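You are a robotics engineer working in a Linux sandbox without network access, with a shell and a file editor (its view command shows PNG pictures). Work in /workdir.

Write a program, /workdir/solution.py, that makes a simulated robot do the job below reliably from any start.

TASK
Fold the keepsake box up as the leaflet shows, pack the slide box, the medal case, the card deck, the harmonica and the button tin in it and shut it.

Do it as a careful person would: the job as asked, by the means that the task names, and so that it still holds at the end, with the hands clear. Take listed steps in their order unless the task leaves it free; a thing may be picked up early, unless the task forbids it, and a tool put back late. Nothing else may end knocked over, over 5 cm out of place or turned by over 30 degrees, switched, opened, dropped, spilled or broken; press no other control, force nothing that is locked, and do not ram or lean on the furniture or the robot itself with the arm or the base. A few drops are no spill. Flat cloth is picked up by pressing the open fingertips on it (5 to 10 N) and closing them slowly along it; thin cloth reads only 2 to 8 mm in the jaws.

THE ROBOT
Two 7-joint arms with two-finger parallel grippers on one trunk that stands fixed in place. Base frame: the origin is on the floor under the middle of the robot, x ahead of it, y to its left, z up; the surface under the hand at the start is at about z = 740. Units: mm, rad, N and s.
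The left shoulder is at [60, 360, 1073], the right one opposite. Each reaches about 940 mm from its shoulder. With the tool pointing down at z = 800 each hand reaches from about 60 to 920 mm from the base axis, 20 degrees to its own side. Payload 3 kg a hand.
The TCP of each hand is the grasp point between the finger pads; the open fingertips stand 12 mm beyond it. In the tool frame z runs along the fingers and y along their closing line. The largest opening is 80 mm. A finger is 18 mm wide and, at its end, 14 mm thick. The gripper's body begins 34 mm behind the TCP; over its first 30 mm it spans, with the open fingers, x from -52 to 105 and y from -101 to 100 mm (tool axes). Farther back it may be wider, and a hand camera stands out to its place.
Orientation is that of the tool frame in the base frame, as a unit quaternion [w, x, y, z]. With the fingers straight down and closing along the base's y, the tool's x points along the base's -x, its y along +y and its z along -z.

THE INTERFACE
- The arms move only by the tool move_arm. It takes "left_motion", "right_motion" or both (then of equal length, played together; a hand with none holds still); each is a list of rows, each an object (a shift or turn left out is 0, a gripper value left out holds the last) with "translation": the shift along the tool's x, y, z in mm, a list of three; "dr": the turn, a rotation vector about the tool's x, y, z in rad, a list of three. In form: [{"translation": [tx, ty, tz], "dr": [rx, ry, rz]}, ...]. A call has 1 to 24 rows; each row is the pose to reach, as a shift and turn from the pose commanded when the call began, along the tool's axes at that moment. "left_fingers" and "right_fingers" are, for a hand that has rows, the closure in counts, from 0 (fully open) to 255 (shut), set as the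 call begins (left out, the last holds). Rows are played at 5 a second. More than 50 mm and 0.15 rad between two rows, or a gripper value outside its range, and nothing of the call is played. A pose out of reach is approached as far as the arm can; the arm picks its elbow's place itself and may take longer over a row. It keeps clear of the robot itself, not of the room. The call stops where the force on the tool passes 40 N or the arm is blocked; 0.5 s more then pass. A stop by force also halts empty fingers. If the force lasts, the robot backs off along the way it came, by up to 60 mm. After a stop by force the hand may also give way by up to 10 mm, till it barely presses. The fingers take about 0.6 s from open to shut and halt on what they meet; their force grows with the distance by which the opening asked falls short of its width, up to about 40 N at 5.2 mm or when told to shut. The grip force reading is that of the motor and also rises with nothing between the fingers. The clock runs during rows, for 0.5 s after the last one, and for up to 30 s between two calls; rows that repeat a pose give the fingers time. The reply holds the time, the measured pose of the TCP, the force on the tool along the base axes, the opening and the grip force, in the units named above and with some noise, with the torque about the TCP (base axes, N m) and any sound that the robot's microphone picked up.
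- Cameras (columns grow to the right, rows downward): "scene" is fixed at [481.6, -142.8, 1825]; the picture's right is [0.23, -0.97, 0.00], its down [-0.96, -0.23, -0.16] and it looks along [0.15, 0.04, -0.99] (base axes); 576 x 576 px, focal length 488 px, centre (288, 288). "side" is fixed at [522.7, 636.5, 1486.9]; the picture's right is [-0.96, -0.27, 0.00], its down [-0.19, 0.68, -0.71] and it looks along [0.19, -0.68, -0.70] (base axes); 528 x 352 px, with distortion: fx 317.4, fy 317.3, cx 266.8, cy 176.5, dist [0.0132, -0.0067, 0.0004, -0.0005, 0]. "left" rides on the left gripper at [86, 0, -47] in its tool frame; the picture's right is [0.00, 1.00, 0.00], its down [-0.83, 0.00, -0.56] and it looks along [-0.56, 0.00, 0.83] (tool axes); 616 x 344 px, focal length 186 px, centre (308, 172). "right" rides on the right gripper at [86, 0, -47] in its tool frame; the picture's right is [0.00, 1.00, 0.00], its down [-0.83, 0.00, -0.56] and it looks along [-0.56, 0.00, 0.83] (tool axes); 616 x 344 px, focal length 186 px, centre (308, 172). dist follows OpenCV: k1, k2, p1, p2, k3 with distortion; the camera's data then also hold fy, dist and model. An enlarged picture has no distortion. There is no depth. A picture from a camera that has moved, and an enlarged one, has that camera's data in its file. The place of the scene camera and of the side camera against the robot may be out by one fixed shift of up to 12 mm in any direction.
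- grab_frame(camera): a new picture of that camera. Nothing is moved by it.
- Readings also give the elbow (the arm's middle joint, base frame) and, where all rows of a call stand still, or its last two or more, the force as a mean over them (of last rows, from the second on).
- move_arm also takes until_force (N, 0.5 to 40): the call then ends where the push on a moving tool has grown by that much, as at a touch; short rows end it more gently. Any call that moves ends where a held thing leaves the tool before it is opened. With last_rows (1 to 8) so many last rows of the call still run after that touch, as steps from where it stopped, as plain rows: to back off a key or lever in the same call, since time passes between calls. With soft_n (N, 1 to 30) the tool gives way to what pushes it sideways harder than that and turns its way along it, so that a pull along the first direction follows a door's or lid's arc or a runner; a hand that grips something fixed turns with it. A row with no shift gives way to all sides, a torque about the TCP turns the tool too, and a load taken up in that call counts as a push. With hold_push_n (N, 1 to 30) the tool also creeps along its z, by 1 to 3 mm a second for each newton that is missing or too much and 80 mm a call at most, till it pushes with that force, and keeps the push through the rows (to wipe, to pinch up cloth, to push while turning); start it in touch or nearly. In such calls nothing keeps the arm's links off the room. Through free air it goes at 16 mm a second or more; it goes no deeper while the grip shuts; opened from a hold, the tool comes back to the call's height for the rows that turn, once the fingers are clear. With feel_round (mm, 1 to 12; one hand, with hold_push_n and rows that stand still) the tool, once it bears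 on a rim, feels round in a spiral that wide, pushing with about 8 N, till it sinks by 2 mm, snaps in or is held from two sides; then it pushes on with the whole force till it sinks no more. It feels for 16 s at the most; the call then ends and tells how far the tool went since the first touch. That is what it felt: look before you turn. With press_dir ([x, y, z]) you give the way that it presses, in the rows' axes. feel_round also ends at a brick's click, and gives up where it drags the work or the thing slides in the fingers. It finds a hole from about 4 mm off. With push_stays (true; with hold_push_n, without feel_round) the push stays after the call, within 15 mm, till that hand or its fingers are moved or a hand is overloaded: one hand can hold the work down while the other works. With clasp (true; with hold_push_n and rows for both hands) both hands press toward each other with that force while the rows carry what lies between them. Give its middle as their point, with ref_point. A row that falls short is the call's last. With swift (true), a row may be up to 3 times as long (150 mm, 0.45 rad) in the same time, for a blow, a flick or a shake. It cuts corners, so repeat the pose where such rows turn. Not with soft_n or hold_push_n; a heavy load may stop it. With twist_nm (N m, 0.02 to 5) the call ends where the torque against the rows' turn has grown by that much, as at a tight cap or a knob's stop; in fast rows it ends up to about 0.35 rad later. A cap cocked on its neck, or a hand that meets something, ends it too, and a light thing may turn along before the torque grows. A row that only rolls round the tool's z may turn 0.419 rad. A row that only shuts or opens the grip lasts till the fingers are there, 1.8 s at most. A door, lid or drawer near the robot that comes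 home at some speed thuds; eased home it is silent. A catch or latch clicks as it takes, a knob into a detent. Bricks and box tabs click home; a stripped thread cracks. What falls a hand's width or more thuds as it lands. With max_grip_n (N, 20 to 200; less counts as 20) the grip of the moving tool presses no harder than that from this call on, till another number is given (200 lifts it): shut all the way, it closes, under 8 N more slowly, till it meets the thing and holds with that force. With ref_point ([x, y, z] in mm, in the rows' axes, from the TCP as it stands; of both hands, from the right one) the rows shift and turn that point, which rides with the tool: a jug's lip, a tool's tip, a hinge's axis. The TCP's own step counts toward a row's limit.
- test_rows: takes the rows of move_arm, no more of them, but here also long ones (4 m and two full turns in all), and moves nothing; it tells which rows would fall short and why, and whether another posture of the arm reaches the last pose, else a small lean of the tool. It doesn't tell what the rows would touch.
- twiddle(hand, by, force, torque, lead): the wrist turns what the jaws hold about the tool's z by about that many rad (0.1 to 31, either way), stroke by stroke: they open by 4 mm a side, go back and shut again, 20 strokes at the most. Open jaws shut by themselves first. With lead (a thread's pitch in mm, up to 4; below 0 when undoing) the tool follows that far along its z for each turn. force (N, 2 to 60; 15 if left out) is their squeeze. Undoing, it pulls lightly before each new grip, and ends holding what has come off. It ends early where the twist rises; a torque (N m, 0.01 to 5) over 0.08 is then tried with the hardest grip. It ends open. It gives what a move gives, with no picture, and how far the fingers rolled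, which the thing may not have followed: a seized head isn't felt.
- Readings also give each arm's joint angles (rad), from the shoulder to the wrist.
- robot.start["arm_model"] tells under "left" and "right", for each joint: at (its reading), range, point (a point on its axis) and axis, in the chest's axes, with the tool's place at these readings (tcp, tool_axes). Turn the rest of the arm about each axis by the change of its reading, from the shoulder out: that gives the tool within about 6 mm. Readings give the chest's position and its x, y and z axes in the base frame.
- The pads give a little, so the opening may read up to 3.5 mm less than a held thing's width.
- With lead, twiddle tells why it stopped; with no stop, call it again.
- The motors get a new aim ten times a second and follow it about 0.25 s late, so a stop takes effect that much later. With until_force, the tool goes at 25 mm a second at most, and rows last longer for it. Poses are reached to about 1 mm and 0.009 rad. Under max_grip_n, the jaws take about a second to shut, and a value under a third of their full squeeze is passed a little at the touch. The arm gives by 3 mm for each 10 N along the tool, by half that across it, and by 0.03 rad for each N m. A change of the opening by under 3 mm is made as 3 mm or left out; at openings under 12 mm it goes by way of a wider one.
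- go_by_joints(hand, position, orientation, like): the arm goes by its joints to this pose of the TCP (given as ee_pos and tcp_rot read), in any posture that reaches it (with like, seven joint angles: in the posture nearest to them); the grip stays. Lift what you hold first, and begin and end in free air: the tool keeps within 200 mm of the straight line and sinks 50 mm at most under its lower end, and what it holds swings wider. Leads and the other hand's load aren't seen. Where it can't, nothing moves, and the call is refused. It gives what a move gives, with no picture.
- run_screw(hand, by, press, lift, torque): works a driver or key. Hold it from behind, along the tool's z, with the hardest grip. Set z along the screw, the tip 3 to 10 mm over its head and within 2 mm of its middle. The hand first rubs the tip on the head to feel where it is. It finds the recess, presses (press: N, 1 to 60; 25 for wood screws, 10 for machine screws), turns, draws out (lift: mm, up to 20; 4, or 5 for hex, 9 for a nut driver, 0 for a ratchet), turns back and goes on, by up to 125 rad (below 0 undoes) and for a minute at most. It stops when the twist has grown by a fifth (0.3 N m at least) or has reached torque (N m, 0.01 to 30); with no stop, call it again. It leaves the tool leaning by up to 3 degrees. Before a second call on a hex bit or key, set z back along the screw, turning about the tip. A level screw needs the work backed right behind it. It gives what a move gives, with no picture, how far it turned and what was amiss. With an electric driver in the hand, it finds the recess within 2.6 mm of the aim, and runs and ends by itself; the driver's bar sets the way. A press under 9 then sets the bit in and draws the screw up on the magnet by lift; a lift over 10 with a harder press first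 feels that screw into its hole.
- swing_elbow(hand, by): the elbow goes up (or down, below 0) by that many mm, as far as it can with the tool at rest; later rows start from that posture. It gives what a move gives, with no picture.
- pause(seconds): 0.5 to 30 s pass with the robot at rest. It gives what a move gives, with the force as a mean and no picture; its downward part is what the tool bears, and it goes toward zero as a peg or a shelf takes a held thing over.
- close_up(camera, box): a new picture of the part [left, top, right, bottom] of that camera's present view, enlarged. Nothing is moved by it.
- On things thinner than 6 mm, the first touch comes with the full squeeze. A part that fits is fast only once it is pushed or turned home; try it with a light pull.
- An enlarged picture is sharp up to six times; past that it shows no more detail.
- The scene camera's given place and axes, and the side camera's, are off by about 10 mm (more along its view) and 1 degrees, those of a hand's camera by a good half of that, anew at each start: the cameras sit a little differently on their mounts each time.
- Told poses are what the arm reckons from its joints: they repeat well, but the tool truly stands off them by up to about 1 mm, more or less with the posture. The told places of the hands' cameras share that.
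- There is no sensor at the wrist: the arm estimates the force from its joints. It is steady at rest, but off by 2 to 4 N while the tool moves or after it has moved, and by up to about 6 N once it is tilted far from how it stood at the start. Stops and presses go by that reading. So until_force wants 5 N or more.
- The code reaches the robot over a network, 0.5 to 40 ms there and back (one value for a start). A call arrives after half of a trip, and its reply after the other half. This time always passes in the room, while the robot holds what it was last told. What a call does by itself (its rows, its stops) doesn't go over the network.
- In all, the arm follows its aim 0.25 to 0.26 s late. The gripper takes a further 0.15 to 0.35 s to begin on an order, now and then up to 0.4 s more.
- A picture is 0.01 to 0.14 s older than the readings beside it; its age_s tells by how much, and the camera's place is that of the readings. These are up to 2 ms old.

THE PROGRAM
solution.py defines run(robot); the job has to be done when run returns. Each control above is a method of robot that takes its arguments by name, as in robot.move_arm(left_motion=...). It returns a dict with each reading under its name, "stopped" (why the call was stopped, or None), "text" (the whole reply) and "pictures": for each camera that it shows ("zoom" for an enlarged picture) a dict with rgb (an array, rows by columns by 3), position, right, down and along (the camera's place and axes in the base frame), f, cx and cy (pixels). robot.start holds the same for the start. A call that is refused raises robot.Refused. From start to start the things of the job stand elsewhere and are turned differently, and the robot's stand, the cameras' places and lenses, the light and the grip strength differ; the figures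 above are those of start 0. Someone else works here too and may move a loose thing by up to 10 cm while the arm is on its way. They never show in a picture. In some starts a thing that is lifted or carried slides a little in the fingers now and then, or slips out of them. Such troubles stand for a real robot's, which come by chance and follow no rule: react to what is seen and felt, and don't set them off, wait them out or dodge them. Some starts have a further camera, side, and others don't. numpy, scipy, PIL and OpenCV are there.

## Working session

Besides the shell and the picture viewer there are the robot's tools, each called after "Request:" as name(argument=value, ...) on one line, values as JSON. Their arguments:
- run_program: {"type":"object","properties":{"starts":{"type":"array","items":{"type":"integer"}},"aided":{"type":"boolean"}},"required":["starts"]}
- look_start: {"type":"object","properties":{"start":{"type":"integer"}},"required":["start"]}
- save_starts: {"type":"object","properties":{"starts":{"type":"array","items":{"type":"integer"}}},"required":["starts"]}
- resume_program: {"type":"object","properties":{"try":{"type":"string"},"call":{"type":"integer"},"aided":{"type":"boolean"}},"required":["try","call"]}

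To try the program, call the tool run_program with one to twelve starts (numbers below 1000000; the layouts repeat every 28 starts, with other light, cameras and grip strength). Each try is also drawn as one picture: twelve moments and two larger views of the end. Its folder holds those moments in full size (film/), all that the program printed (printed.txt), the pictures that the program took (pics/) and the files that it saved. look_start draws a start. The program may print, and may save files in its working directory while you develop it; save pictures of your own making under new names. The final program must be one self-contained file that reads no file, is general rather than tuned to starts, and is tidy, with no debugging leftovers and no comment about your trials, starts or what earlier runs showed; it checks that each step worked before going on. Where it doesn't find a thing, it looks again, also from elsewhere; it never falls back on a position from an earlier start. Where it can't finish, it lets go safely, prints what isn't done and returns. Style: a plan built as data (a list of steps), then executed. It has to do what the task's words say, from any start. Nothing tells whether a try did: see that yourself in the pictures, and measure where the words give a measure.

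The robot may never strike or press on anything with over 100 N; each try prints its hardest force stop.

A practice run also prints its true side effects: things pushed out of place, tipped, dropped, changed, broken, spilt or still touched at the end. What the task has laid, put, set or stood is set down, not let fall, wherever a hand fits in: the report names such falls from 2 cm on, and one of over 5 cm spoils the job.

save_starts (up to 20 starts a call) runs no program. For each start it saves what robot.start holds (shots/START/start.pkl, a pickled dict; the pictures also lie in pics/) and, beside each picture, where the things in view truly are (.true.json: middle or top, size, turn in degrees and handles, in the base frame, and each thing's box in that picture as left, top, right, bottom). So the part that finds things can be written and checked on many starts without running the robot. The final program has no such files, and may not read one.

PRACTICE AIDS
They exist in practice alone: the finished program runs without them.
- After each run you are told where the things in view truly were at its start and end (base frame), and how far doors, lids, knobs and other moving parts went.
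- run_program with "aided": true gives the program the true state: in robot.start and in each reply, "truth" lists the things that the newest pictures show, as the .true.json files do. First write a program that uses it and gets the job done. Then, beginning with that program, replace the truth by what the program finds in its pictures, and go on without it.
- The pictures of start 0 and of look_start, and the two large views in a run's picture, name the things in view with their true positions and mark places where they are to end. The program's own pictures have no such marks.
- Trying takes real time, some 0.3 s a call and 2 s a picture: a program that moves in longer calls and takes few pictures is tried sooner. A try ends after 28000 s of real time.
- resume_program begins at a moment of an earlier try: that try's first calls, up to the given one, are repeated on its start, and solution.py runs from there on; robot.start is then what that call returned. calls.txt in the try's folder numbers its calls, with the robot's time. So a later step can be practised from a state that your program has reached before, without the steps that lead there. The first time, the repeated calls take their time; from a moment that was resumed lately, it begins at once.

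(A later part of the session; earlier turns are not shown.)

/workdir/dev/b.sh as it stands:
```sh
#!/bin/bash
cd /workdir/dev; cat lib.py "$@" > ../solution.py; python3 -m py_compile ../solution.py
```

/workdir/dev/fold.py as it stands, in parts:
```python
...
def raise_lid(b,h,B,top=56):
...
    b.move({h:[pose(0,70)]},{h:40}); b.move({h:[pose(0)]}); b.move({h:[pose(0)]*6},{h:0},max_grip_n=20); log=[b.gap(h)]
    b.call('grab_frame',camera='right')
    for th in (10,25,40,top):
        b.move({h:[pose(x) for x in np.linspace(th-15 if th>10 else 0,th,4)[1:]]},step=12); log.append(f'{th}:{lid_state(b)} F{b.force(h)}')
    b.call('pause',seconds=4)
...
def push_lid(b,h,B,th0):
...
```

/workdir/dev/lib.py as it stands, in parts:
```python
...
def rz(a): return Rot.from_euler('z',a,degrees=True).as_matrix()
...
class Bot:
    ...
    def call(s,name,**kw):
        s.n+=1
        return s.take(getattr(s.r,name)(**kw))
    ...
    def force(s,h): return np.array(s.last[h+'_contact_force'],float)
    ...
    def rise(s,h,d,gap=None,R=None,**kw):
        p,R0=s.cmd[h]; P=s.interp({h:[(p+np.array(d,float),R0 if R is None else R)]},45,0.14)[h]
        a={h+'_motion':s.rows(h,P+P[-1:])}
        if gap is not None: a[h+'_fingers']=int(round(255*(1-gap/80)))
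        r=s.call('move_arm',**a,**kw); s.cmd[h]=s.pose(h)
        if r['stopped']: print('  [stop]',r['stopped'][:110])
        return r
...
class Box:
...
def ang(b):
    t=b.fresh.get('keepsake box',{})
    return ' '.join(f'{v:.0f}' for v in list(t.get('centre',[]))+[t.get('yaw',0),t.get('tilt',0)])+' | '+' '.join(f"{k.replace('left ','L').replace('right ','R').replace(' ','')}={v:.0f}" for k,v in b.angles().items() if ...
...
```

```bash
cd /workdir; cat dev/fold.py
```

```text
class Fail(Exception): pass
def rel(b,h,poses,gap=None,**kw):
    a={h+'_motion':b.rows(h,poses)}
    if gap is not None: a[h+'_fingers']=int(round(255*(1-min(80,max(0,gap))/80)))
    r=b.call('move_arm',**a,**kw); b.cmd[h]=poses[-1]
    if r['stopped']: b.cmd[h]=b.pose(h); print('stop',r['stopped'][:60]); raise Fail()
    return r
def rot2(h): h=np.radians(h); return np.array([[np.cos(h),-np.sin(h)],[np.sin(h),np.cos(h)]])
def hook_step(a,L,D,hmax):
    """gap and tilt that hold the flap at angle a"""
    e=np.array([np.cos(np.radians(a)),np.sin(np.radians(a))]); n=np.array([e[1],-e[0]])
    o=np.array([D,-1.5])+1.5*n
    q=o+(L-6)*e
    w=np.sqrt(q@q-17.5**2); h=np.degrees(np.arctan2(q[1],q[0])-np.arctan2(17.5,w))
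    if h>hmax or a>90:
        h=hmax; M=rot2(h); s=17.5 if a<90+h else 0
        w=(o@n-s*(M[:,1]@n))/(M[:,0]@n)
    return float(np.clip(w-13.5,0,80)),h+1.0
PARTS={'left side':((-101.6,0),(-1,0),51.4),'right side':((101.6,0),(1,0),51.4),
 'left lid wing':((-97,240),(-1,0),43),'right lid wing':((97,240),(1,0),43),'lid flap':((0,360.5),(0,1),42.5),'inner wall':((0,-161),(0,-1),51)}
class Fold:
    def __init__(s,b,h,name,cam):
        s.b=b;s.h=h;s.name=name;s.o,s.ud,s.L=PARTS[name]; s.cam=cam; s.locate()
    def locate(s):
        B=Box(s.b); H=Hinge(B,s.o,s.ud,1)
        s.H=H if H.R0[:,0]@s.cam>0 else Hinge(B,s.o,s.ud,-1)
    def a(s): return s.b.truth['keepsake box '+s.name]['now']+(s.b.truth['keepsake box wall top']['now'] if s.name=='inner wall' else 0)
    def rep(s,tag):
        b=s.b;t=b.truth['keepsake box']
        print(f'#{b.n} {tag} a={s.a():.0f} F',np.round(b.force(s.h)).astype(int),f'g{b.gap(s.h):.1f}/{b.last[s.h+"_finger_force"]:.0f}',[int(v) for v in t['centre'][:2]],int(t['yaw']))
    def chk(s,r):
        if r['stopped']: s.rep('STOP');raise Fail()
    def seat(s,D,g,t,P):
        b,h,H=s.b,s.h,s.H
        b.move({h:[H.pose(D,g,t,14),H.pose(D,g,t,4)]},{h:g}); s.chk(hp(b,h,[b.cmd[h]]*6,n=P))
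    def step(s,D,g,t,P,**kw):
        b,h=s.b,s.h
        s.chk(b.move({h:[s.H.pose(D,g,t,4)]},{h:g},astep=0.025,hold_push_n=P,press_dir=vd(b,h),**kw))
    def off(s):
        b,h=s.b,s.h
        g=b.gap(h); t=s.t; p,R=b.cmd[h]; q=p+R@s.H.corner(g)
        t2=t*0.7; R2=s.H.R(t2); g2=min(80,g+10)
        b.rise(h,q-R2@s.H.corner(g2)-p+[0,0,19],gap=g2,R=R2);s.rep('free');s.locate()
    def u(s): return s.b.force(s.h)@s.H.u
    def P(s): return s.b.force(s.h)[2]
    def T(s): return np.array(s.b.last[s.h+'_wrist_torque'])@s.H.ax
    def gf(s): return s.b.last[s.h+'_finger_force']
    def tl(s): return np.degrees(np.arcsin(s.b.pose(s.h)[1][:,2]@s.H.u))
    def turn(s,t,n,gap=None,du=0,up=0,hold=0,**kw):
        b,h,H=s.b,s.h,s.H
        p,R=b.cmd[h]; c=H.corner(b.gap(h)); t0=s.t; s.t=t
        rows=[(p+R@c-H.u*du*x+[0,0,up*x]-H.R(t0+(t-t0)*x)@c,H.R(t0+(t-t0)*x)) for x in np.arange(1,n+1)/n]
        return rel(b,h,rows+rows[-1:]*hold,gap,**kw)
    def note(s,tag,full=False):
        s.log.append(f'{tag}:a{s.a():.0f} g{s.b.gap(s.h):.1f}/{s.gf():.0f} u{s.u():.0f} z{s.P():.0f}'+(f' T{s.T():.1f} {s.tl():.1f} c{s.t:.1f}' if full else ''))
    def fix(s,P,U): return dict(du=float(np.clip(0.2*(U-s.u()),-1,2)),up=float(max(-1.5,0.25*(s.P()-P))))
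    def lift(s,P=28):
        b,h,H=s.b,s.h,s.H; a0=s.a(); flat=a0<2.5
        e=s.L*np.cos(np.radians(a0))+0.5; D=min(93.5-e-5,50)
        w=D-13.5+e; s.t=-1.6; s.log=[]
        try:
            s.seat(D,min(80,w+5),s.t,6)
            s.turn(s.t,2,gap=w-2,du=1,hold=2)
            s.turn(s.t,3,up=0.27*(s.P()-P+2),hold=1)
            du=3-s.u(); dT=-0.2-s.T()
            s.turn(s.t+np.clip(-1.7*dT-0.085*du,-1.5,1.5),3,hold=1,**s.fix(P,3))
            g=b.gap(h)-8/b.k
            s.turn(s.t,4,gap=g); s.note('s')
            s.turn(0.5,3,**s.fix(P+2,6))
            s.turn(2.5,3,**s.fix(P+1,7));s.note('t')
            g=b.gap(h)-(20 if flat else 15)/b.k
            s.turn(s.t,4,gap=g); s.note('s')
            for t in (((8,12,16,19,22) if s.name=='inner wall' else (8,11,14)) if flat else (8,13,18,22,26,30)):
                if s.gf()<(13 if flat else 9 if t<20 else 10): g-=3
                s.turn(t,max(2,int((t-s.t)/1.5+1)),gap=g,**s.fix(P-(0 if flat else 3),7 if flat else 4)); s.note(t)
                if s.gf()<1.5 and t<18: break
            b.call('pause',seconds=2 if flat else 4)
            s.turn(s.t,3,gap=max(b.gap(h),g+3))
        except Fail: s.note('STOP')
        print(s.name,' |'.join(s.log))
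        b.rise(h,[0,0,10]); b.rise(h,[0,0,15],gap=80); s.locate(); print('  rest',s.a(),b.truth['keepsake box']['centre'])
    def lift2(s,amax=125,P=25,F=8):
        b,h,H=s.b,s.h,s.H; a0=s.a(); L=s.L
        e=L*np.cos(np.radians(a0))+0.5; D=min(93.5-e-5,50)
        w=D-13.5+e; s.t=-1.6; s.log=[]
        try:
            s.seat(D,min(80,w+5),s.t,6)
            s.turn(s.t,2,gap=w-2,du=1,hold=2)
            s.turn(s.t,3,up=0.27*(s.P()-P+2),hold=1)
            g=b.gap(h)-12/b.k
            s.turn(1,4,gap=g,**s.fix(P,4)); s.note('s')
            hs=min(L*np.sin(np.radians(a0)),17); D=b.gap(h)+13.5-e
            def width(t):
                t=np.radians(t); c=hs+D*np.sin(t); return D*np.cos(t)+np.sqrt(max(L*L-c*c,0))
            for t in (7,12,16,20,23,26,28,30):
                want=b.gap(h)+width(t)-width(s.t)-F/b.k
                if want<g-0.7: g=min(want,g-3)
                s.turn(t,max(2,int((t-s.t)/1.5+1)),gap=g,**s.fix(P,3)); s.note(t)
            s.log.append(f'D{D:.1f}')
            gend,_=hook_step(amax,L,D,25); g0=g; n=int(np.ceil((g0-gend)/7))
            for k in range(1,n+1):
                if s.gf()>14: break
                g=g0+(gend-g0)*k/n; s.turn(30-5*max(0,2*k/n-1),3,gap=g,**s.fix(P-5,0)); s.note('c')
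            b.call('pause',seconds=4); s.note('w')
            s.turn(s.t,3,gap=b.gap(h)+8,up=0.25*(s.P()-8)); s.note('o')
            s.turn(s.t,3,gap=b.gap(h)+15); s.note('o')
        except Fail: s.note('STOP')
        print(s.name,' |'.join(s.log))
        b.rise(h,[0,0,10]); b.rise(h,[0,0,25],gap=80); s.locate(); print('  rest',s.a(),b.truth['keepsake box']['centre'])
    def hook(s,D,amax,hmax,dwell=5,P=15):
        b,h,H=s.b,s.h,s.H; a0=s.a()
        g,t=hook_step(a0,s.L,D,hmax); t=max(t-3,-1)
        log=[]
        try:
            s.seat(D,min(80,g+10),t,10)
            n=int(np.ceil((amax-a0)/10))
            for a in a0+(amax-a0)*np.arange(1,n+1)/n:
                g,t=hook_step(a,s.L,D,hmax); s.step(D,g,t,P); log.append(f'{a:.0f}:{s.a():.0f}/{s.gf():.0f}')
            b.call('pause',seconds=dwell)
            for k in (0.85,0.7,0.55):
                g,t2=hook_step(amax*k,s.L,D,hmax); s.step(D,min(80,g+3),t,P)
        except Fail: log.append('STOP')
        print('  hook',' '.join(log))
        b.rise(h,[0,0,14]);b.rise(h,[0,0,40],gap=80);s.locate(); print('  rest',s.a(),b.truth['keepsake box']['centre'])
    def fold(s,target):
        b,h=s.b,s.h
        for k in range(8):
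            a=s.a()
            if a>target-3: return
            b.move({h:[s.H.pose(42,80,0,70)]},{h:80})
            if s.L*np.sin(np.radians(a))<19.5: s.lift()
            elif a<60: s.hook(41 if s.L>50 else 44,125,30,dwell=3)
            else: s.hook(s.L+8,target/0.587,22)

def hold(b,h,B,x,y,cam,P=25,lean=0,gap=0):
    R=B.R@rv([1,0,0],lean)@rz(cam-180)@DOWN
    p=tcp(B.P(x,y,3),R)
    b.move({h:[(p+[0,0,110],R)]},{h:gap}); b.move({h:[(p+[0,0,12],R),(p+[0,0,2],R)]})
    hp(b,h,[b.cmd[h]]*8,n=P,push_stays=True)
def ear(b,h,B,sx,sy,emax,cam=180,r=42,zt=20,lean=20):
    side='keepsake box '+('left' if sx<0 else 'right'); name=side+(' front' if sy<0 else ' back')+' ear'
    R=B.R@rv([1,0,0],-sy*lean)@rz(cam-180)@DOWN
    k=np.sign((B.R.T@R[:,1])[1])*-sy; corner=np.array([0,k*13.5,11.7])
    def pose(e,out=0):
        e=np.radians(e); d=np.array([np.sin(e),-np.cos(e)]); n=np.array([np.cos(e),np.sin(e)])
        c=(r if e>0 else 30)*d-(1.5+out)*n-np.array([8.75*np.clip(n[0]*5,-1,1),0])
        if e<0: c[0]=57*d[0]-1.5-8.75-out
        return B.P(sx*(101.6-c[0]),sy*(103.2-c[1]),zt)-R@corner,R
    e0=-46; p,_=pose(e0,6)
    b.move({h:[(p+[0,0,70],R)]},{h:0}); b.call('grab_frame',camera=h); b.go(h,p); log=[]
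    A=lambda:f"{b.A(name):.0f}/{b.A(side+' side'):.0f}:{np.linalg.norm(b.force(h)):.0f}"
    for es in ((e0/2,1),(10,20),(30,45),(60,75,90),(105,120,135),(emax,)):
        b.move({h:[pose(e) for e in es]},step=8); log.append(A())
    b.call('pause',seconds=4)
    b.move({h:[pose(e) for e in (130,110,90,75)]},step=8)
    b.rise(h,[0,0,60]); print(name[13:],' '.join(log),'rest',A(),b.truth['keepsake box']['centre'],b.truth['keepsake box']['yaw'])

def fr(b):
    T=b.truth; f=b.A
    return f"{f('front wall'):.0f}/{f('wall top'):.0f}+{f('inner wall'):.0f}"
def front1(b,h,B,lam=32):
    R=B.R@rv([1,0,0],lam)@rz(-90)@DOWN; c=np.array([8.75,0,11.7])
    def pose(r,a): a=np.radians(a); return B.P(0,-106.5-r*np.cos(a),1.5+r*np.sin(a))-R@c,R
    p,_=pose(110,5.2)
    b.move({h:[(p+[0,0,100],R)]},{h:0}); b.go(h,p+[0,0,15]); b.call('grab_frame',camera=h); b.go(h,p); log=[]
    for w in ((90,6.5),(76,8.5),(67,13),(65,22),(65,35),(65,50),(65,62),(65,74),(65,84)):
        b.move({h:[pose(*w)]},step=6); log.append(f'{w[1]}:{fr(b)} F{b.force(h)[1]:.0f},{b.force(h)[2]:.0f}')
    b.call('pause',seconds=4)
    b.move({h:[pose(65,70),pose(65,50),pose(68,35),pose(85,35)]},step=8)
    print(log,'rest',fr(b),b.truth['keepsake box']['centre'])
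def roll_pose(B,th,phi,r,lam,gmax=52,back=1.5,g=None):
    e=lambda a:np.array([-np.cos(np.radians(a)),np.sin(np.radians(a))])
    ab=th+phi; C=np.array([0,1.5])+51.1*e(th)+6.5*e(th+phi*(0.15+0.35*phi/180))+r*e(ab)+1.5*e(ab-90)
    if ab<180-lam: C=C+13.5*e(ab)-13.5*e(180-lam)
    if g is None: g=min(gmax,(C[0]+back)/np.cos(np.radians(lam))) if phi>70 else gmax
    R=B.R@rv([1,0,0],lam)@DOWN
    return (B.P(0,-106.5+C[0],C[1])-R@np.array([0,g/2,11.7]),R),g
def front2(b,h,B):
    (p,R),g=roll_pose(B,25,45,30,32)
    b.move({h:[(p+[0,-20,50],R)]},{h:g}); b.call('grab_frame',camera='left'); b.go(h,p); b.call('grab_frame',camera=h)
    T=b.truth; f=b.A
    for w in ((50,45,30,32),(70,46,30,32),(86,48,30,32),(88,62,28.5,32),(89,76,28,32),(89,90,28,32),(89,105,28,24),(89,120,28,16),(90,135,29,9),(90,143,30,6),(90,150,31,3),(90,156,32,0),(90,162,32,0),(90,168,33,0),(90,174,33,0),(90,180,33,0)):
        q,g=roll_pose(B,*w)
        b.strict=False
        for k in range(4):
            r=b.move({h:[q]},{h:g},step=5,astep=0.06)
            if 'held thing' not in (r['stopped'] or ''): break
        print(w[:2],fr(b),np.round(b.force(h)).astype(int),f'g{b.gap(h)}/{b.last[h+"_finger_force"]:.0f}',T['keepsake box']['centre'][1:],f"s{f('left side'):.0f},{f('right side'):.0f} e{f('left front ear'):.0f},{f('right front ear'):.0f}",[k+str(b.last[k]) for k in b.last if k not in b.r.start and 'allow' not in k and 'still' not in k])
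        if r['stopped']: return
    q,g=roll_pose(B,90,180,33,0,g=9.5); b.move({h:[q]*5},{h:0});print(fr(b),b.gap(h),[k+str(b.last[k]) for k in b.last if k not in b.r.start and 'allow' not in k and 'still' not in k])
def over(b,h,B,name,amax,cam,r=43,Fmax=25):
    """push a standing flap over with shut fingers"""
    o,ud,L=PARTS[name]; H=Hinge(B,o,ud,1)
    if H.R0[:,0]@cam<0: H=Hinge(B,o,ud,-1)
    R=H.R0; A=lambda:b.truth['keepsake box '+name]['now']; log=[]
    def pose(a,out=0):
        a=np.radians(a); q=r*np.array([np.cos(a),np.sin(a)])+(1.5+out)*np.array([np.sin(a),-np.cos(a)])
        return tcp(H.o+H.u*(q[0]+13.5)+[0,0,1.5+q[1]],R),R
    p,_=pose(A(),10)
    b.move({h:[(p+[0,0,70],R)]},{h:0}); b.call('grab_frame',camera=h); b.go(h,p)
    b.move({h:[pose(a) for a in (90,105,120,132)]},step=8)
    a=132
    while a<amax+25 and A()<amax and b.force(h)[2]<Fmax:
        a+=5; b.move({h:[pose(a)]*2}); log.append(f'{a}:{A():.0f} {b.force(h)@H.u:.0f},{b.force(h)[2]:.0f}')
    b.call('pause',seconds=5); m=A()
    b.move({h:[pose(x) for x in np.arange(a-10,70,-12)]},step=8)
    b.rise(h,[0,0,60]); print(name,log,m,'rest',A(),ang(b))
def front1b(b,h,B,psi0,r=30):
    e=lambda a:np.array([0,-np.cos(np.radians(a)),np.sin(np.radians(a))])
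    def pose(th,psi,up=0): return B.P(*(np.array([0,-106.5,1.5])+57.6*e(th)+(r+up)*e(psi))),B.R@rv([1,0,0],90-psi)@DOWN
    p,R=pose(0,psi0,45)
    b.move({h:[(p+[0,0,40],R),(p,R)]},{h:50}); b.call('grab_frame',camera=h); b.move({h:[pose(0,psi0)]})
    b.move({h:[pose(0,psi0)]*5},{h:0}); log=[f'g{b.gap(h)} {fr(b)}']
    for th in (10,25,45,65,80,88):
        b.move({h:[pose(th,psi0+(102-psi0)*th/88)]},step=4); log.append(f'{th}:{fr(b)} F{b.force(h)[1]:.0f},{b.force(h)[2]:.0f}')
    b.call('pause',seconds=4)
    b.move({h:[pose(th,psi0+(102-psi0)*th/88) for th in (75,62)]},step=5)
    b.move({h:[b.cmd[h]]*4},{h:40}); b.rise(h,[0,0,50])
    print(log,'rest',fr(b),b.truth['keepsake box']['centre'])
def E2(a): a=np.radians(a); return np.array([np.cos(a),np.sin(a)])
class Climb(Fold):
    def put(s,t,gp,gap=None,n=None,hold=0,dq=0):
        b,h,H=s.b,s.h,s.H; n=n or max(2,int(abs(t-s.t)/1.5+1)); rows=[]
        for x in np.arange(1,n+1)/n:
            R=H.R(s.t+(t-s.t)*x); rows.append((s.q+dq*x-R@H.corner(s.gp+(gp-s.gp)*x),R))
        s.t,s.gp,s.q=t,gp,s.q+dq
        rel(b,h,rows+rows[-1:]*hold,gap)
        if gap is not None: s.g=gap
        f=s.F(); s.log.append(f"{t:.0f}:a{s.a():.0f} g{b.gap(h):.1f}/{s.N():.0f}"+(f" {f@H.u:.0f},{f@H.ax:.0f},{f[2]:.0f} x{b.truth['keepsake box']['centre'][0]%100:.0f}" if s.verbose else ''))
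    def F(s): return s.b.force(s.h)-s.F0
    def trim(s,P,U,lim=2.5):
        e=s.F()-U*s.H.u-[0,0,P]; d=e*[0.13,0.13,0.3]
        sh=SH[s.h]-s.q; sh[2]=0; d=d-0.22*d[2]*sh/np.linalg.norm(sh)
        return d*min(1,lim/np.linalg.norm(d))
    def land(s,D,g,t=-1.6):
        b,h,H=s.b,s.h,s.H
        b.move({h:[H.pose(D,g,t,20),H.pose(D,g,t,8)]},{h:g}); s.F0=b.force(h)
        s.t,s.gp,s.g=t,g,g; s.q=H.o-H.u*D+[0,0,8]; s.log=[]
        s.put(t,g,dq=np.array([0,0,-5.5]))
        for k in range(5):
            if s.F()[2]>3.5: break
            s.put(t,g,dq=np.array([0,0,-1.5]))
    verbose=False; tail=99
    def N(s):
        e=E2(s.t); f=s.F(); return s.b.k*(s.b.gap(s.h)-s.g)+(f@s.H.u*e[0]+f[2]*e[1])/2
    def leave(s):
        b,h=s.b,s.h
        print(s.name,' |'.join(s.log[-s.tail:]))
        b.cmd[h]=b.pose(h); b.rise(h,[0,0,10]); b.rise(h,[0,0,35],gap=80); s.locate(); print('  rest',s.a(),b.truth['keepsake box']['centre'])
    def squeeze(s,N,**kw):
        b,h=s.b,s.h; g=b.gap(h); more=(N-s.N())/b.k+g-s.g
        s.put(s.t,g-0.4,gap=g-max(3.1,more),hold=1,**kw)
    def climb(s,tmax=30,P=27,U=2):
        b,h,H,L=s.b,s.h,s.H,s.L; a0=s.a(); flat=a0<2.5; k=b.k*0.85
        e=L*E2(a0)[0]+1.5*E2(a0)[1]; D=min(93.5-e-5,50); g0=D+e-13.5; c=L*E2(a0)[1]
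        try:
            s.land(D,min(80,g0+5))
            s.put(s.t,g0,gap=g0-2.5,n=2,hold=2)
            for i in range(4):
                if s.F()[2]>P-4: break
                s.put(s.t,b.gap(h),dq=s.trim(P,U,4))
            s.log=s.log[-1:]
            s.squeeze(10,dq=s.trim(P,U)); stuck=False
            s.put(2,b.gap(h),dq=s.trim(P,U))
            D=b.gap(h)+13.5-e; c=np.clip(c-3,-1,16)
            w=lambda t:D*E2(t)[0]+np.sqrt(max(L*L-(c+1.5+D*E2(t)[1])**2,0))
            lo=lambda t:np.interp(t,[6,14,24],[16,13,8] if c<7 else [12,10,6])
            for t in (5,8,11,14,17,20,22.5,25,27.5,30):
                dw=w(s.t)-w(t)
                for i in range(3):
                    if s.N()>lo(t)+k*dw-2: break
                    s.squeeze(lo(t)+k*dw,dq=s.trim(P,U))
                    if s.N()>3.5 or c<9: break
                if s.N()<2.5 and c<9 or b.gap(h)<36: break
                s.put(t,b.gap(h)-dw,dq=s.trim(P,U),n=3)
                if s.N()<2.5 and c<9: break
            if s.N()>=2.5 or c>=9: b.call('pause',seconds=4)
            s.put(s.t,b.gap(h),gap=b.gap(h)+6,n=3,dq=s.trim(P-8,0))
        except Fail: s.log.append('STOP')
        s.leave()
    def sweep(s,amax,D,hmax,P=16):
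        b,h,H,L=s.b,s.h,s.H,s.L; a0=s.a()
        g,t=hook_step(a0,L,D,hmax); t=max(t-4,-1)
        try:
            s.land(D,min(80,g+10),t); s.put(t,s.gp,dq=s.trim(P,0,4)); s.log=[]
            n=int(np.ceil((amax-a0)/12))
            for a in a0+(amax-a0)*np.arange(1,n+1)/n:
                g,t=hook_step(a,L,D,hmax); s.put(t,g,gap=g+(P*E2(t)[1]/2-4)/b.k,n=3,dq=s.trim(P,1)); s.log[-1]=f'({a:.0f})'+s.log[-1]
            b.call('pause',seconds=4)
            for k in (0.85,0.7,0.55):
                g,_=hook_step(amax*k,L,D,hmax); s.put(t,g+3,gap=g+5,n=3,dq=s.trim(P-5,0))
        except Fail: s.log.append('STOP')
        s.leave()
    def fold(s,target):
        b,h,L=s.b,s.h,s.L
        for k in range(8):
            a=s.a()
            if a>target-3: return
            b.move({h:[s.H.pose(45,80,0,70)]},{h:80})
            if L*E2(a)[1]<20.5: s.climb()
            elif L*E2(a)[0]>32: s.sweep(120,min(50,86-L*E2(a)[0]),30)
            else: s.sweep(target/0.587,L+10,22)

def lidpt(B,th,phi,r,off=0):
    q=np.array([106.5,1.5])+51.1*E2(th)+r*E2(th+phi)+off*E2(th+phi+90); return B.P(0,q[0],q[1])
def lid_state(b): return f"{b.A('back wall'):.0f}+{b.A('lid'):.0f} f{b.A('lid flap'):.0f} w{b.A('left lid wing'):.0f},{b.A('right lid wing'):.0f}"
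def grip_front(b,h,B):
    R=B.R@rv([1,0,0],25)@rz(-90)@DOWN; p=B.P(-101.6,-50,46)
    b.move({h:[(p+[0,0,90],R)]},{h:30}); b.move({h:[(p,R)]}); b.move({h:[(p,R)]*6},{h:0},max_grip_n=20); print('front gap',b.gap(h))
def raise_lid(b,h,B,top=56):
    def pose(th,up=0): return lidpt(B,th,0,203-3,30+up),B.R@rv([1,0,0],th*1.12+4)@DOWN
    b.move({h:[pose(0,70)]},{h:40}); b.move({h:[pose(0)]}); b.move({h:[pose(0)]*6},{h:0},max_grip_n=20); log=[b.gap(h)]
    b.call('grab_frame',camera='right')
    for th in (10,25,40,top):
        b.move({h:[pose(x) for x in np.linspace(th-15 if th>10 else 0,th,4)[1:]]},step=12); log.append(f'{th}:{lid_state(b)} F{b.force(h)}')
    b.call('pause',seconds=4)
    b.move({h:[pose(x) for x in np.linspace(top,18,6)[1:]]},step=12); b.move({h:[pose(18)]*4},{h:60}); b.move({h:[pose(18,55)]}); print(log,lid_state(b))
def push_lid(b,h,B,th0):
    def pose(th,phi,r,lam,off=0):
        R=B.R@rv([1,0,0],-lam)@rz(-90)@DOWN; k=np.sign((B.R.T@R[:,0])[1])
        return lidpt(B,th,phi,r,-1.5-off)-R@np.array([-k*8.75,0,11.7]),R
    p,R=pose(th0,0,179,45,16)
    b.move({h:[(p+B.R@[0,60,150],R),(p+B.R@[0,60,10],R)]},{h:0}); b.move({h:[(p,R)]}); b.call('grab_frame',camera='right')
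    def leg(ws,step=15):
        b.move({h:[pose(*w) for w in ws]},step=step); print(ws[-1],lid_state(b),b.force(h),b.force('right'),b.last.get('heard',''))
    leg([(th,0,179,45,max(0,(45-th)/3)) for th in np.linspace(th0,50,6)])
    leg([(th,0,179,45-(th-50)*0.5) for th in (60,70,80,90)])
    leg([(90,phi,179,25) for phi in (6,12)])
    return pose,leg
LAY=[('medal case',43,42,90,44),('harmonica',-35,69,0,27),('slide box',38,-39,90,54),('card deck',-39,-35,0,56),('button tin',-41,24,90,50)]
def wrap(a,m=180): return (a+m/2)%m-m/2
def nearer(b,h,name):
    t=b.truth[name]; c=np.array(t['centre']); d=(c-SH[h])*[1,1,0]; r=np.linalg.norm(d); d/=r
    if r<780: return
    tau=np.clip((r-770)/3.3,8,35); az=np.degrees(np.arctan2(d[1],d[0])); R=rz(az)@rv([0,1,0],-tau)@DOWN
    top=np.array([c[0],c[1],740+t['size'][2]]); p=top-R@np.array([8.75,0,11.7])
    b.move({h:[(p+[0,0,100]-30*d,R)]},{h:0}); b.move({h:[(p+[0,0,15],R),(p+[0,0,2],R)]}); hp(b,h,[b.cmd[h]]*8,n=10)
    p=b.pose(h)[0]-[0,0,3]; print('press',b.force(h)); b.cmd[h]=b.pose(h)
    b.move({h:[(p-d*(r-760),R)]},step=8); print('drag',b.force(h)); b.rise(h,[0,0,90]); b.call('grab_frame',camera=h); print(b.truth[name]['centre'])
def pack(b,lay=LAY):
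    for name,x,y,az,w in lay:
        b.call('grab_frame',camera='scene'); B=Box(b); t=b.truth[name]; c=np.array(t['centre']); h='left' if c[1]>B.c[1] else 'right'
        nearer(b,h,name); t=b.truth[name]; c=np.array(t['centre'])
        yaw=0 if name=='button tin' else wrap(t['yaw']); R=rz(yaw)@DOWN; p=np.array([c[0],c[1],740+9+11.7])
        b.move({h:[(p+[0,0,110],R)]},{h:80}); b.call('grab_frame',camera=h); b.move({h:[(p+[0,0,20],R),(p,R)]})
        b.move({h:[(p,R)]*6},{h:0},max_grip_n=20); g=b.gap(h); f0=b.force(h)
        b.move({h:[(p+[0,0,15],R),(p+[0,0,70],R)]}); b.call('pause',seconds=0.6); f1=b.force(h)
        a=B.yaw+az; a=a-180 if (az==90 and h=='right') else a
        if az==90: a=B.yaw+(90 if h=='right' else -90)
        R=rz(a)@DOWN; q=B.P(x,y,12+11.7)
        b.move({h:[(q+[0,0,67],R)]}); b.call('grab_frame',camera=h); b.move({h:[(q+[0,0,12],R),(q+[0,0,3],R)]},step=20); f2=b.force(h); b.move({h:[(q-[0,0,0.5],R)]}); f3=b.force(h)
        b.move({h:[b.cmd[h]]*4},{h:g+6.5}); b.move({h:[(q+[0,0,20],R),(q+[0,0,110],R)]},step=25); b.call('grab_frame',camera=h)
        t=b.truth[name]; print(name,g,f0,f1,f2,f3,B.loc(t['centre']),t['yaw'])
        b.go(h,[520,400 if h=='left' else -420,930],DOWN)
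def tuck(b,h,B,y,z,lam=60):
    R=B.R@rv([1,0,0],lam)@rz(90)@DOWN; k=np.sign(R[2,0])
    return B.P(0,y,z)-R@np.array([k*8.75,0,11.7]),R
```

```bash
cd /workdir; cat dev/e25.py; ls runs/072_start10 runs/072_start10/film; cat runs/072_start10/printed.txt | tail -60
```

```text
def run(robot):
    b=Bot(robot); h='left'
    b.call('grab_frame',camera='scene'); print('CALL',b.n)
    B=Box(b); grip_front(b,'right',B); raise_lid(b,h,B,50); b.call('grab_frame',camera='side'); print('CALL',b.n)
    pose,leg=push_lid(b,h,B,9)
    b.move({'right':[b.cmd['right']]*3},{'right':35}); b.rise('right',[0,0,25]); b.move({'right':[tuck(b,'right',B,-170,110,30),tuck(b,'right',B,-135,73)]},{'right':0})
    b.call('grab_frame',camera='right'); print('CALL',b.n)
    leg([(90,phi,179,25) for phi in (22,32,40,48,56,64)]); leg([(90,phi,179,25) for phi in (70,74)]); b.call('grab_frame',camera='right'); print('CALL',b.n)
    for y in (-105,-98,-92):
        b.move({'right':[tuck(b,'right',B,y,73)]},step=6); print(y,lid_state(b),ang(b)[:16])
    leg([(90,phi,179,25) for phi in (77,80,82)],4); b.call('grab_frame',camera='right'); print('CALL',b.n)
    b.move({'right':[tuck(b,'right',B,-125,73)]},step=10); print(lid_state(b))
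    for phi in (85,87,89,90,90.5,91,91.5):
        leg([(90,phi,179,25)],6)
        if b.force(h)[2]>20: break
    b.call('grab_frame',camera='side'); b.call('pause',seconds=4)
    leg([(90,86,179,25)],6);leg([(90,60,179,25)],10); b.call('grab_frame',camera='side')
runs/072_start10:
calls.txt
film
film.png
pics
printed.txt
solution.py

runs/072_start10/film:
00_1401s.png
01_1401s.png
02_1431s.png
03_1431s.png
04_1431s.png
05_1431s.png
06_1431s.png
07_1431s.png
08_1431s.png
09_1431s.png
10_1466s.png
11_1466s.png
CALL 1
front gap 2.7
[2.7, '10:nan+5 f94 w95,92 F[ 0.9 -1.  -1.3]', '25:nan+11 f94 w95,92 F[ 1.  -1.  -1.8]', '40:nan+14 f96 w95,92 F[ 1.  -1.3 -1.5]', '50:nan+12 f97 w95,92 F[ 0.5 -1.8 -0.8]'] nan+-2 f95 wnan,92
CALL 17
  [stop] 18 stopped in row 18 (left hand): the force on the tool passed its limit at 40 N (the readings are from after the
Traceback (most recent call last):
  File "solution.py", line 494, in run
    pose,leg=push_lid(b,h,B,9)
             ~~~~~~~~^^^^^^^^^
  File "solution.py", line 455, in push_lid
    b.move({h:[(p+B.R@[0,60,150],R),(p+B.R@[0,60,10],R)]},{h:0}); b.move({h:[(p,R)]}); b.call('grab_frame',camera='right')
    ~~~~~~^^^^^^^^^^^^^^^^^^^^^^^^^^^^^^^^^^^^^^^^^^^^^^^^^^^^^^
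  File "solution.py", line 66, in move
    if s.strict: raise Fail()
                 ^^^^^^^^^^^^
<run_path>.Fail
```

View /workdir/runs/072_start10/film.png

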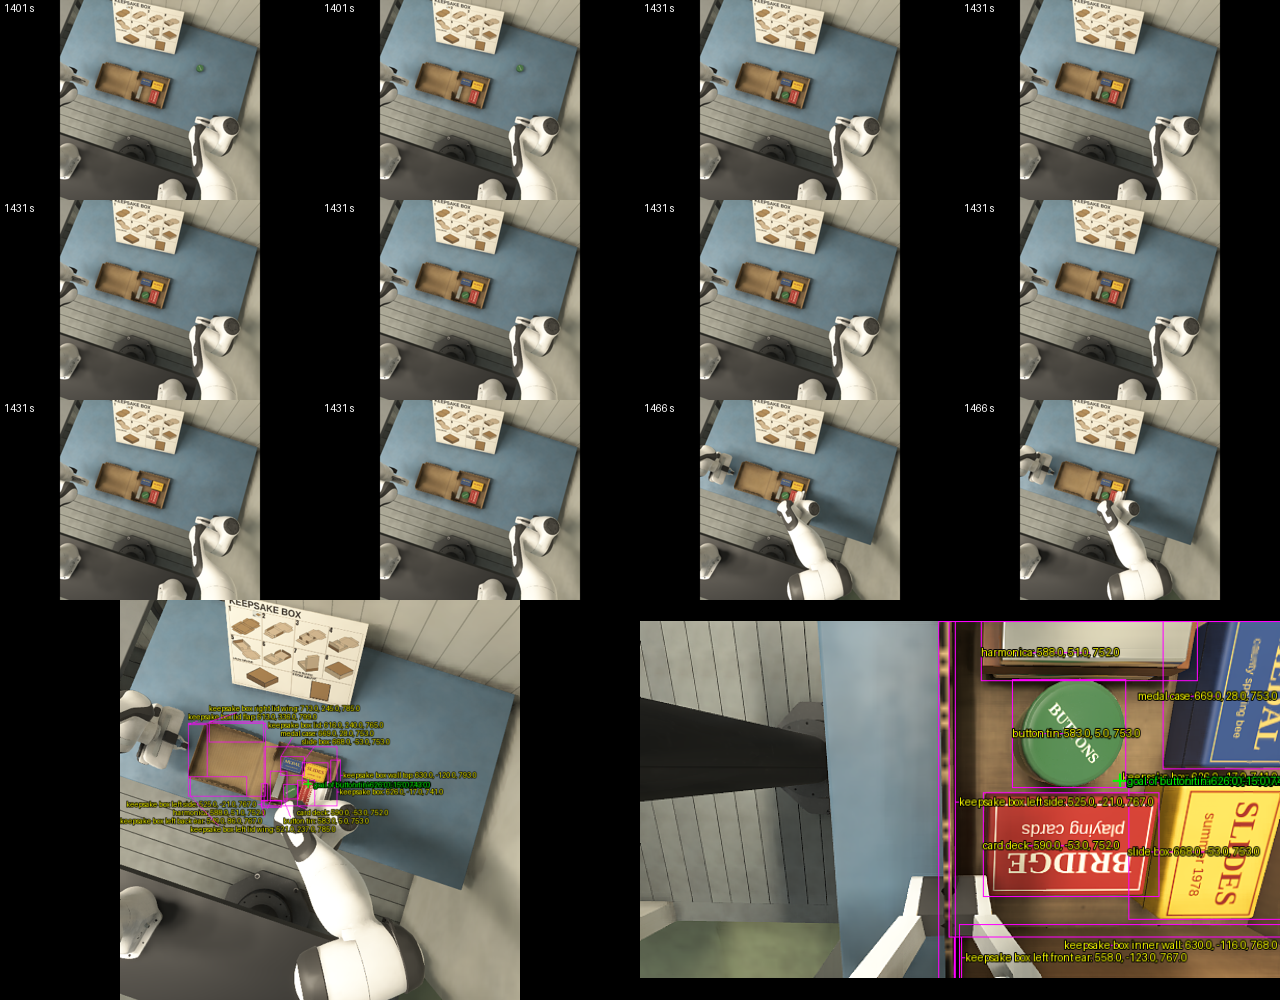

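```bash
cd /workdir; ls runs/072_start10/pics; tail -22 runs/072_start10/calls.txt | cut -c1-260; ls start0 start0/pics
```

```text
1119_scene.json
1119_scene.png
1120_scene.json
1120_scene.png
1127_right.json
1127_right.png
1136_side.json
1136_side.png
1030 1427.7 s move_arm
1031 1427.7 s grab_frame
1032 1430.6 s move_arm
1033 1430.6 s grab_frame
1034 1430.7 s grab_frame
1035 1433.6 s move_arm
1036 1434.7 s move_arm
1037 1437.4 s move_arm
1038 1438.7 s move_arm
1039 1439.6 s move_arm
1040 1442.5 s move_arm
1041 1442.5 s grab_frame
1042 1444.3 s move_arm
1043 1446.0 s move_arm
1044 1447.9 s move_arm
1045 1450.2 s move_arm
1046 1454.8 s pause
1047 1458.3 s move_arm
1048 1460.4 s move_arm
1049 1461.3 s move_arm
1050 1461.3 s grab_frame
1051 1465.8 s move_arm
start0:
pics

start0/pics:
000_left.json
000_left.png
000_right.json
000_right.png
000_scene.json
000_scene.png
000_side.json
000_side.png
```

```bash
cd /workdir; python3 -c "
from PIL import Image
a=Image.open('runs/072_start10/film/11_1466s.png');print(a.size)
b=Image.open('runs/072_start10/pics/1136_side.png');print(b.size)
W=Image.new('RGB',(1400,700))
W.paste(a.crop((0,int(a.size[1]*.2),int(a.size[0]*.6),int(a.size[1]*.65))).resize((700,525)),(0,0)); W.paste(b.resize((700,467)),(700,0)); W.save('tmp/v.png')"; cat dev/kin.py | head -80
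```

```text
(640, 400)
(528, 352)
import numpy as np,pickle
from scipy.spatial.transform import Rotation as Rot
np.set_printoptions(precision=2,suppress=True,linewidth=160)
def rz(a): return Rot.from_euler('z',a,degrees=True).as_matrix()
def rv(axis,a):
    axis=np.array(axis,float); return Rot.from_rotvec(axis/np.linalg.norm(axis)*np.radians(a)).as_matrix()
DOWN=np.diag([-1.,1.,-1.])
M=pickle.load(open('/workdir/shots/0/start.pkl','rb'))['arm_model']
def rod(a,t):
    K=np.array([[0,-a[2],a[1]],[a[2],0,-a[0]],[-a[1],a[0],0]]); return np.eye(3)+np.sin(t)*K+(1-np.cos(t))*K@K
class Arm:
    def __init__(s,h):
        m=M[h]; s.q0=np.array(m['at']); s.lim=np.array(m['range']); s.pt=np.array(m['point'])+[0,0,1073]; s.ax=np.array(m['axis']); s.ax/=np.linalg.norm(s.ax,axis=1)[:,None]
        s.tcp=np.array(m['tcp'])+[0,0,1073]; s.T=np.array(m['tool_axes']).T; s.h=h
    def fk(s,q):
        R=np.eye(3);t=np.zeros(3);P=[];A=[]
        for i in range(7):
            P.append(R@s.pt[i]+t);A.append(R@s.ax[i])
            Ri=rod(s.ax[i],q[i]-s.q0[i]); t=t+R@(s.pt[i]-Ri@s.pt[i]); R=R@Ri
        return R@s.tcp+t,R@s.T,np.array(P),np.array(A)
    def ik(s,p,R,q,it=60,null=0.15):
        q=np.array(q,float); mid=s.lim.mean(1); half=(s.lim[:,1]-s.lim[:,0])/2
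        for k in range(it):
            t,T,P,A=s.fk(q)
            e=np.r_[(p-t)/300,Rot.from_matrix(R@T.T).as_rotvec()]
            J=np.vstack([np.cross(A,t-P).T/300,A.T])
            Ji=J.T@np.linalg.inv(J@J.T+1e-3*np.eye(6))
            g=-((q-mid)/half)**5*(null if k<it-12 else 0)*3
            dq=Ji@e+(np.eye(7)-Ji@J)@g
            dq*=min(1,0.4/max(abs(dq).max(),1e-9))
            q=np.clip(q+dq,s.lim[:,0],s.lim[:,1])
        t,T,P,A=s.fk(q)
        err=np.linalg.norm(p-t)+300*Rot.from_matrix(R@T.T).magnitude()
        return q,err,np.minimum(q-s.lim[:,0],s.lim[:,1]-q)
    def spheres(s,q):
        t,T,P,A=s.fk(q); S=[]
        def cap(a,b,r):
            for u in np.linspace(0,1,max(2,int(np.linalg.norm(b-a)/30))): S.append(np.r_[a+(b-a)*u,r])
        cap(P[1],P[2],65);cap(P[3]-A[3]*50,P[3]+A[3]*50,65)
        e=P[4]-A[4]*np.sign(A[4]@(P[4]-P[3]))*384
        cap(e,P[4],62); cap(P[5]-A[5]*70,P[5]+A[5]*70,55)
        cap(t-T[:,2]*260,t-T[:,2]*130,52)
        for z in (-55,-75): cap(t+T@[0,-75,z],t+T@[0,75,z],30)
        cap(t+T@[90,0,-50],t+T@[20,0,-95],20);cap(t+T@[-38,0,-55],t+T@[-38,0,-85],18)
        return np.array(S)
ARM={h:Arm(h) for h in ('left','right')}
def clearance(ql,qr):
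    a=ARM['left'].spheres(ql);b=ARM['right'].spheres(qr)
    D=np.linalg.norm(a[:,None,:3]-b[None,:,:3],axis=2)-a[:,None,3]-b[None,:,3]
    i,j=np.unravel_index(D.argmin(),D.shape); return D.min(),a[i,:3],b[j,:3]
if __name__=='__main__':
    for h,q,p in (('left',[0.634, 0.73, 0.12, 1.51, -0.103, 0.906, 0.979],[591.4, -115.5, 875.8]),('right',[-0.159, 1.326, 0.935, 0.766, -0.929, 1.346, 0.248],[839.1, -197.5, 856.7])):
        print(ARM[h].fk(q)[0],p)
    print(clearance([0.634, 0.73, 0.12, 1.51, -0.103, 0.906, 0.979],[-0.159, 1.326, 0.935, 0.766, -0.929, 1.346, 0.248]))
    A=ARM['right']
    # min joint margin (deg) for right arm, tilt about y (outward +) and tilt about x (lean to the right +)
    for y in (-250,-100,50):
      for x in (470,620,780):
        print('pos',x,y)
        for tx in (0,25,45):
            row=[]
            for ty in (-60,-45,-30,-15,0,15,30,45,60):
                R=rv([1,0,0],tx)@rv([0,1,0],-ty)@DOWN
                q,e,m=A.ik(np.array([x,y,760.]),R,A.q0)
                row.append('  x ' if e>3 else f'{np.degrees(m[:6].min()):3.0f}{"abcdefg"[m[:6].argmin()]}')
            print('  lean',tx,' '.join(row))
```

View /workdir/tmp/v.png

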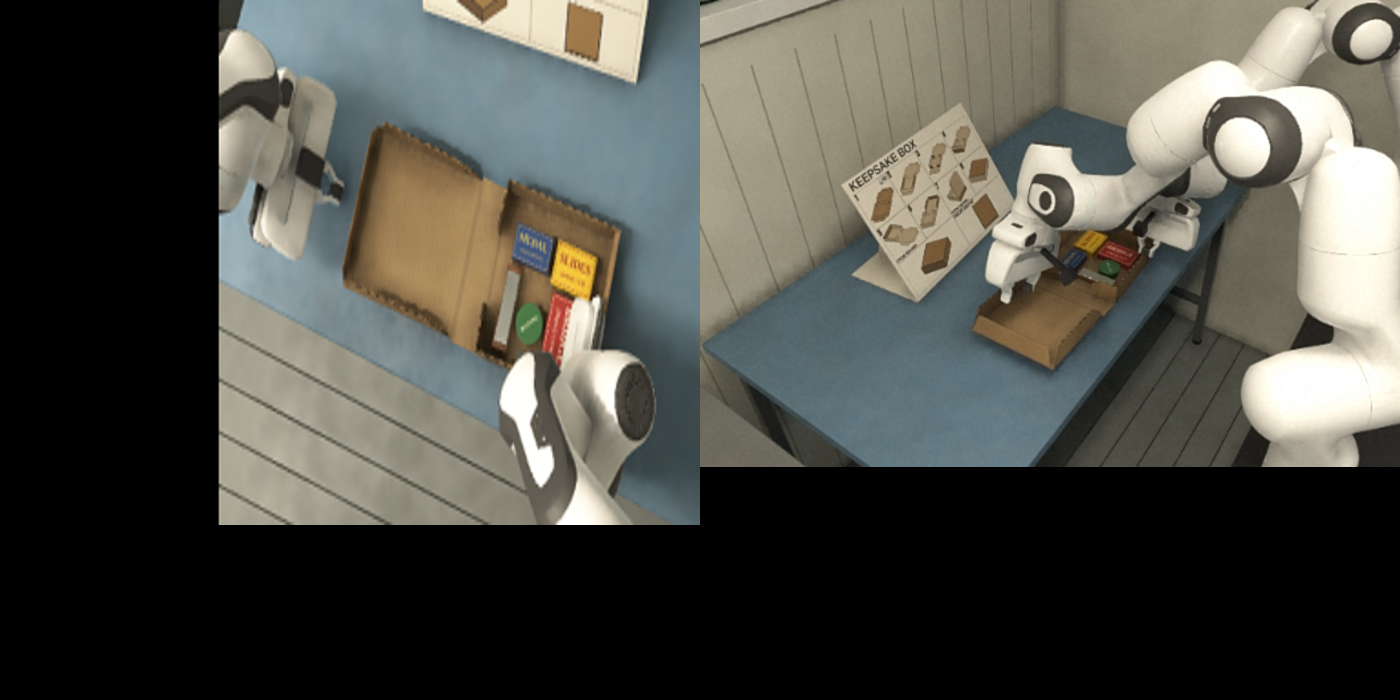

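```bash
cd /workdir
sed -i 's/R=B.R@rv(\[1,0,0\],-lam)@rz(-90)@DOWN; k=np.sign/R=B.R@rv([1,0,0],-lam)@rz(90)@DOWN; k=np.sign/' dev/fold.py
cat > dev/e26.py <<'E'
def run(robot):
    b=Bot(robot); h='left'
    b.call('grab_frame',camera='scene'); print('CALL',b.n)
    B=Box(b); raise_lid(b,h,B,55); b.call('grab_frame',camera='side'); print('CALL',b.n,ang(b)); B=Box(b)
    b.rise(h,[0,30,40])
    pose,leg=push_lid(b,h,B,10); print(ang(b)); b.call('grab_frame',camera='side'); print('CALL',b.n)
    leg([(90,phi,179,25) for phi in (22,32,40,48,56,64)]); leg([(90,phi,179,25) for phi in (70,74)]); b.call('grab_frame',camera='side'); print('CALL',b.n,ang(b))
    for phi in (77,80,83,85,87,89,90,90.5,91,91.5):
        leg([(90,phi,179,25)],6)
        if b.force(h)[2]>15: break
    b.call('grab_frame',camera='side'); b.call('pause',seconds=4); print('CALL',b.n,ang(b))
    leg([(90,86,179,25)],6);leg([(90,60,179,25)],10); b.call('grab_frame',camera='side'); print(ang(b))
E
sed -i "s/b.move({h:\[(p,R)\]}); b.call('grab_frame',camera='right')/b.move({h:[(p,R)]}); b.call('grab_frame',camera='side')/; s/    b.call('grab_frame',camera='right')$/    b.call('grab_frame',camera='side')/" dev/fold.py
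dev/b.sh fold.py e26.py
```

```text
(no output)
```

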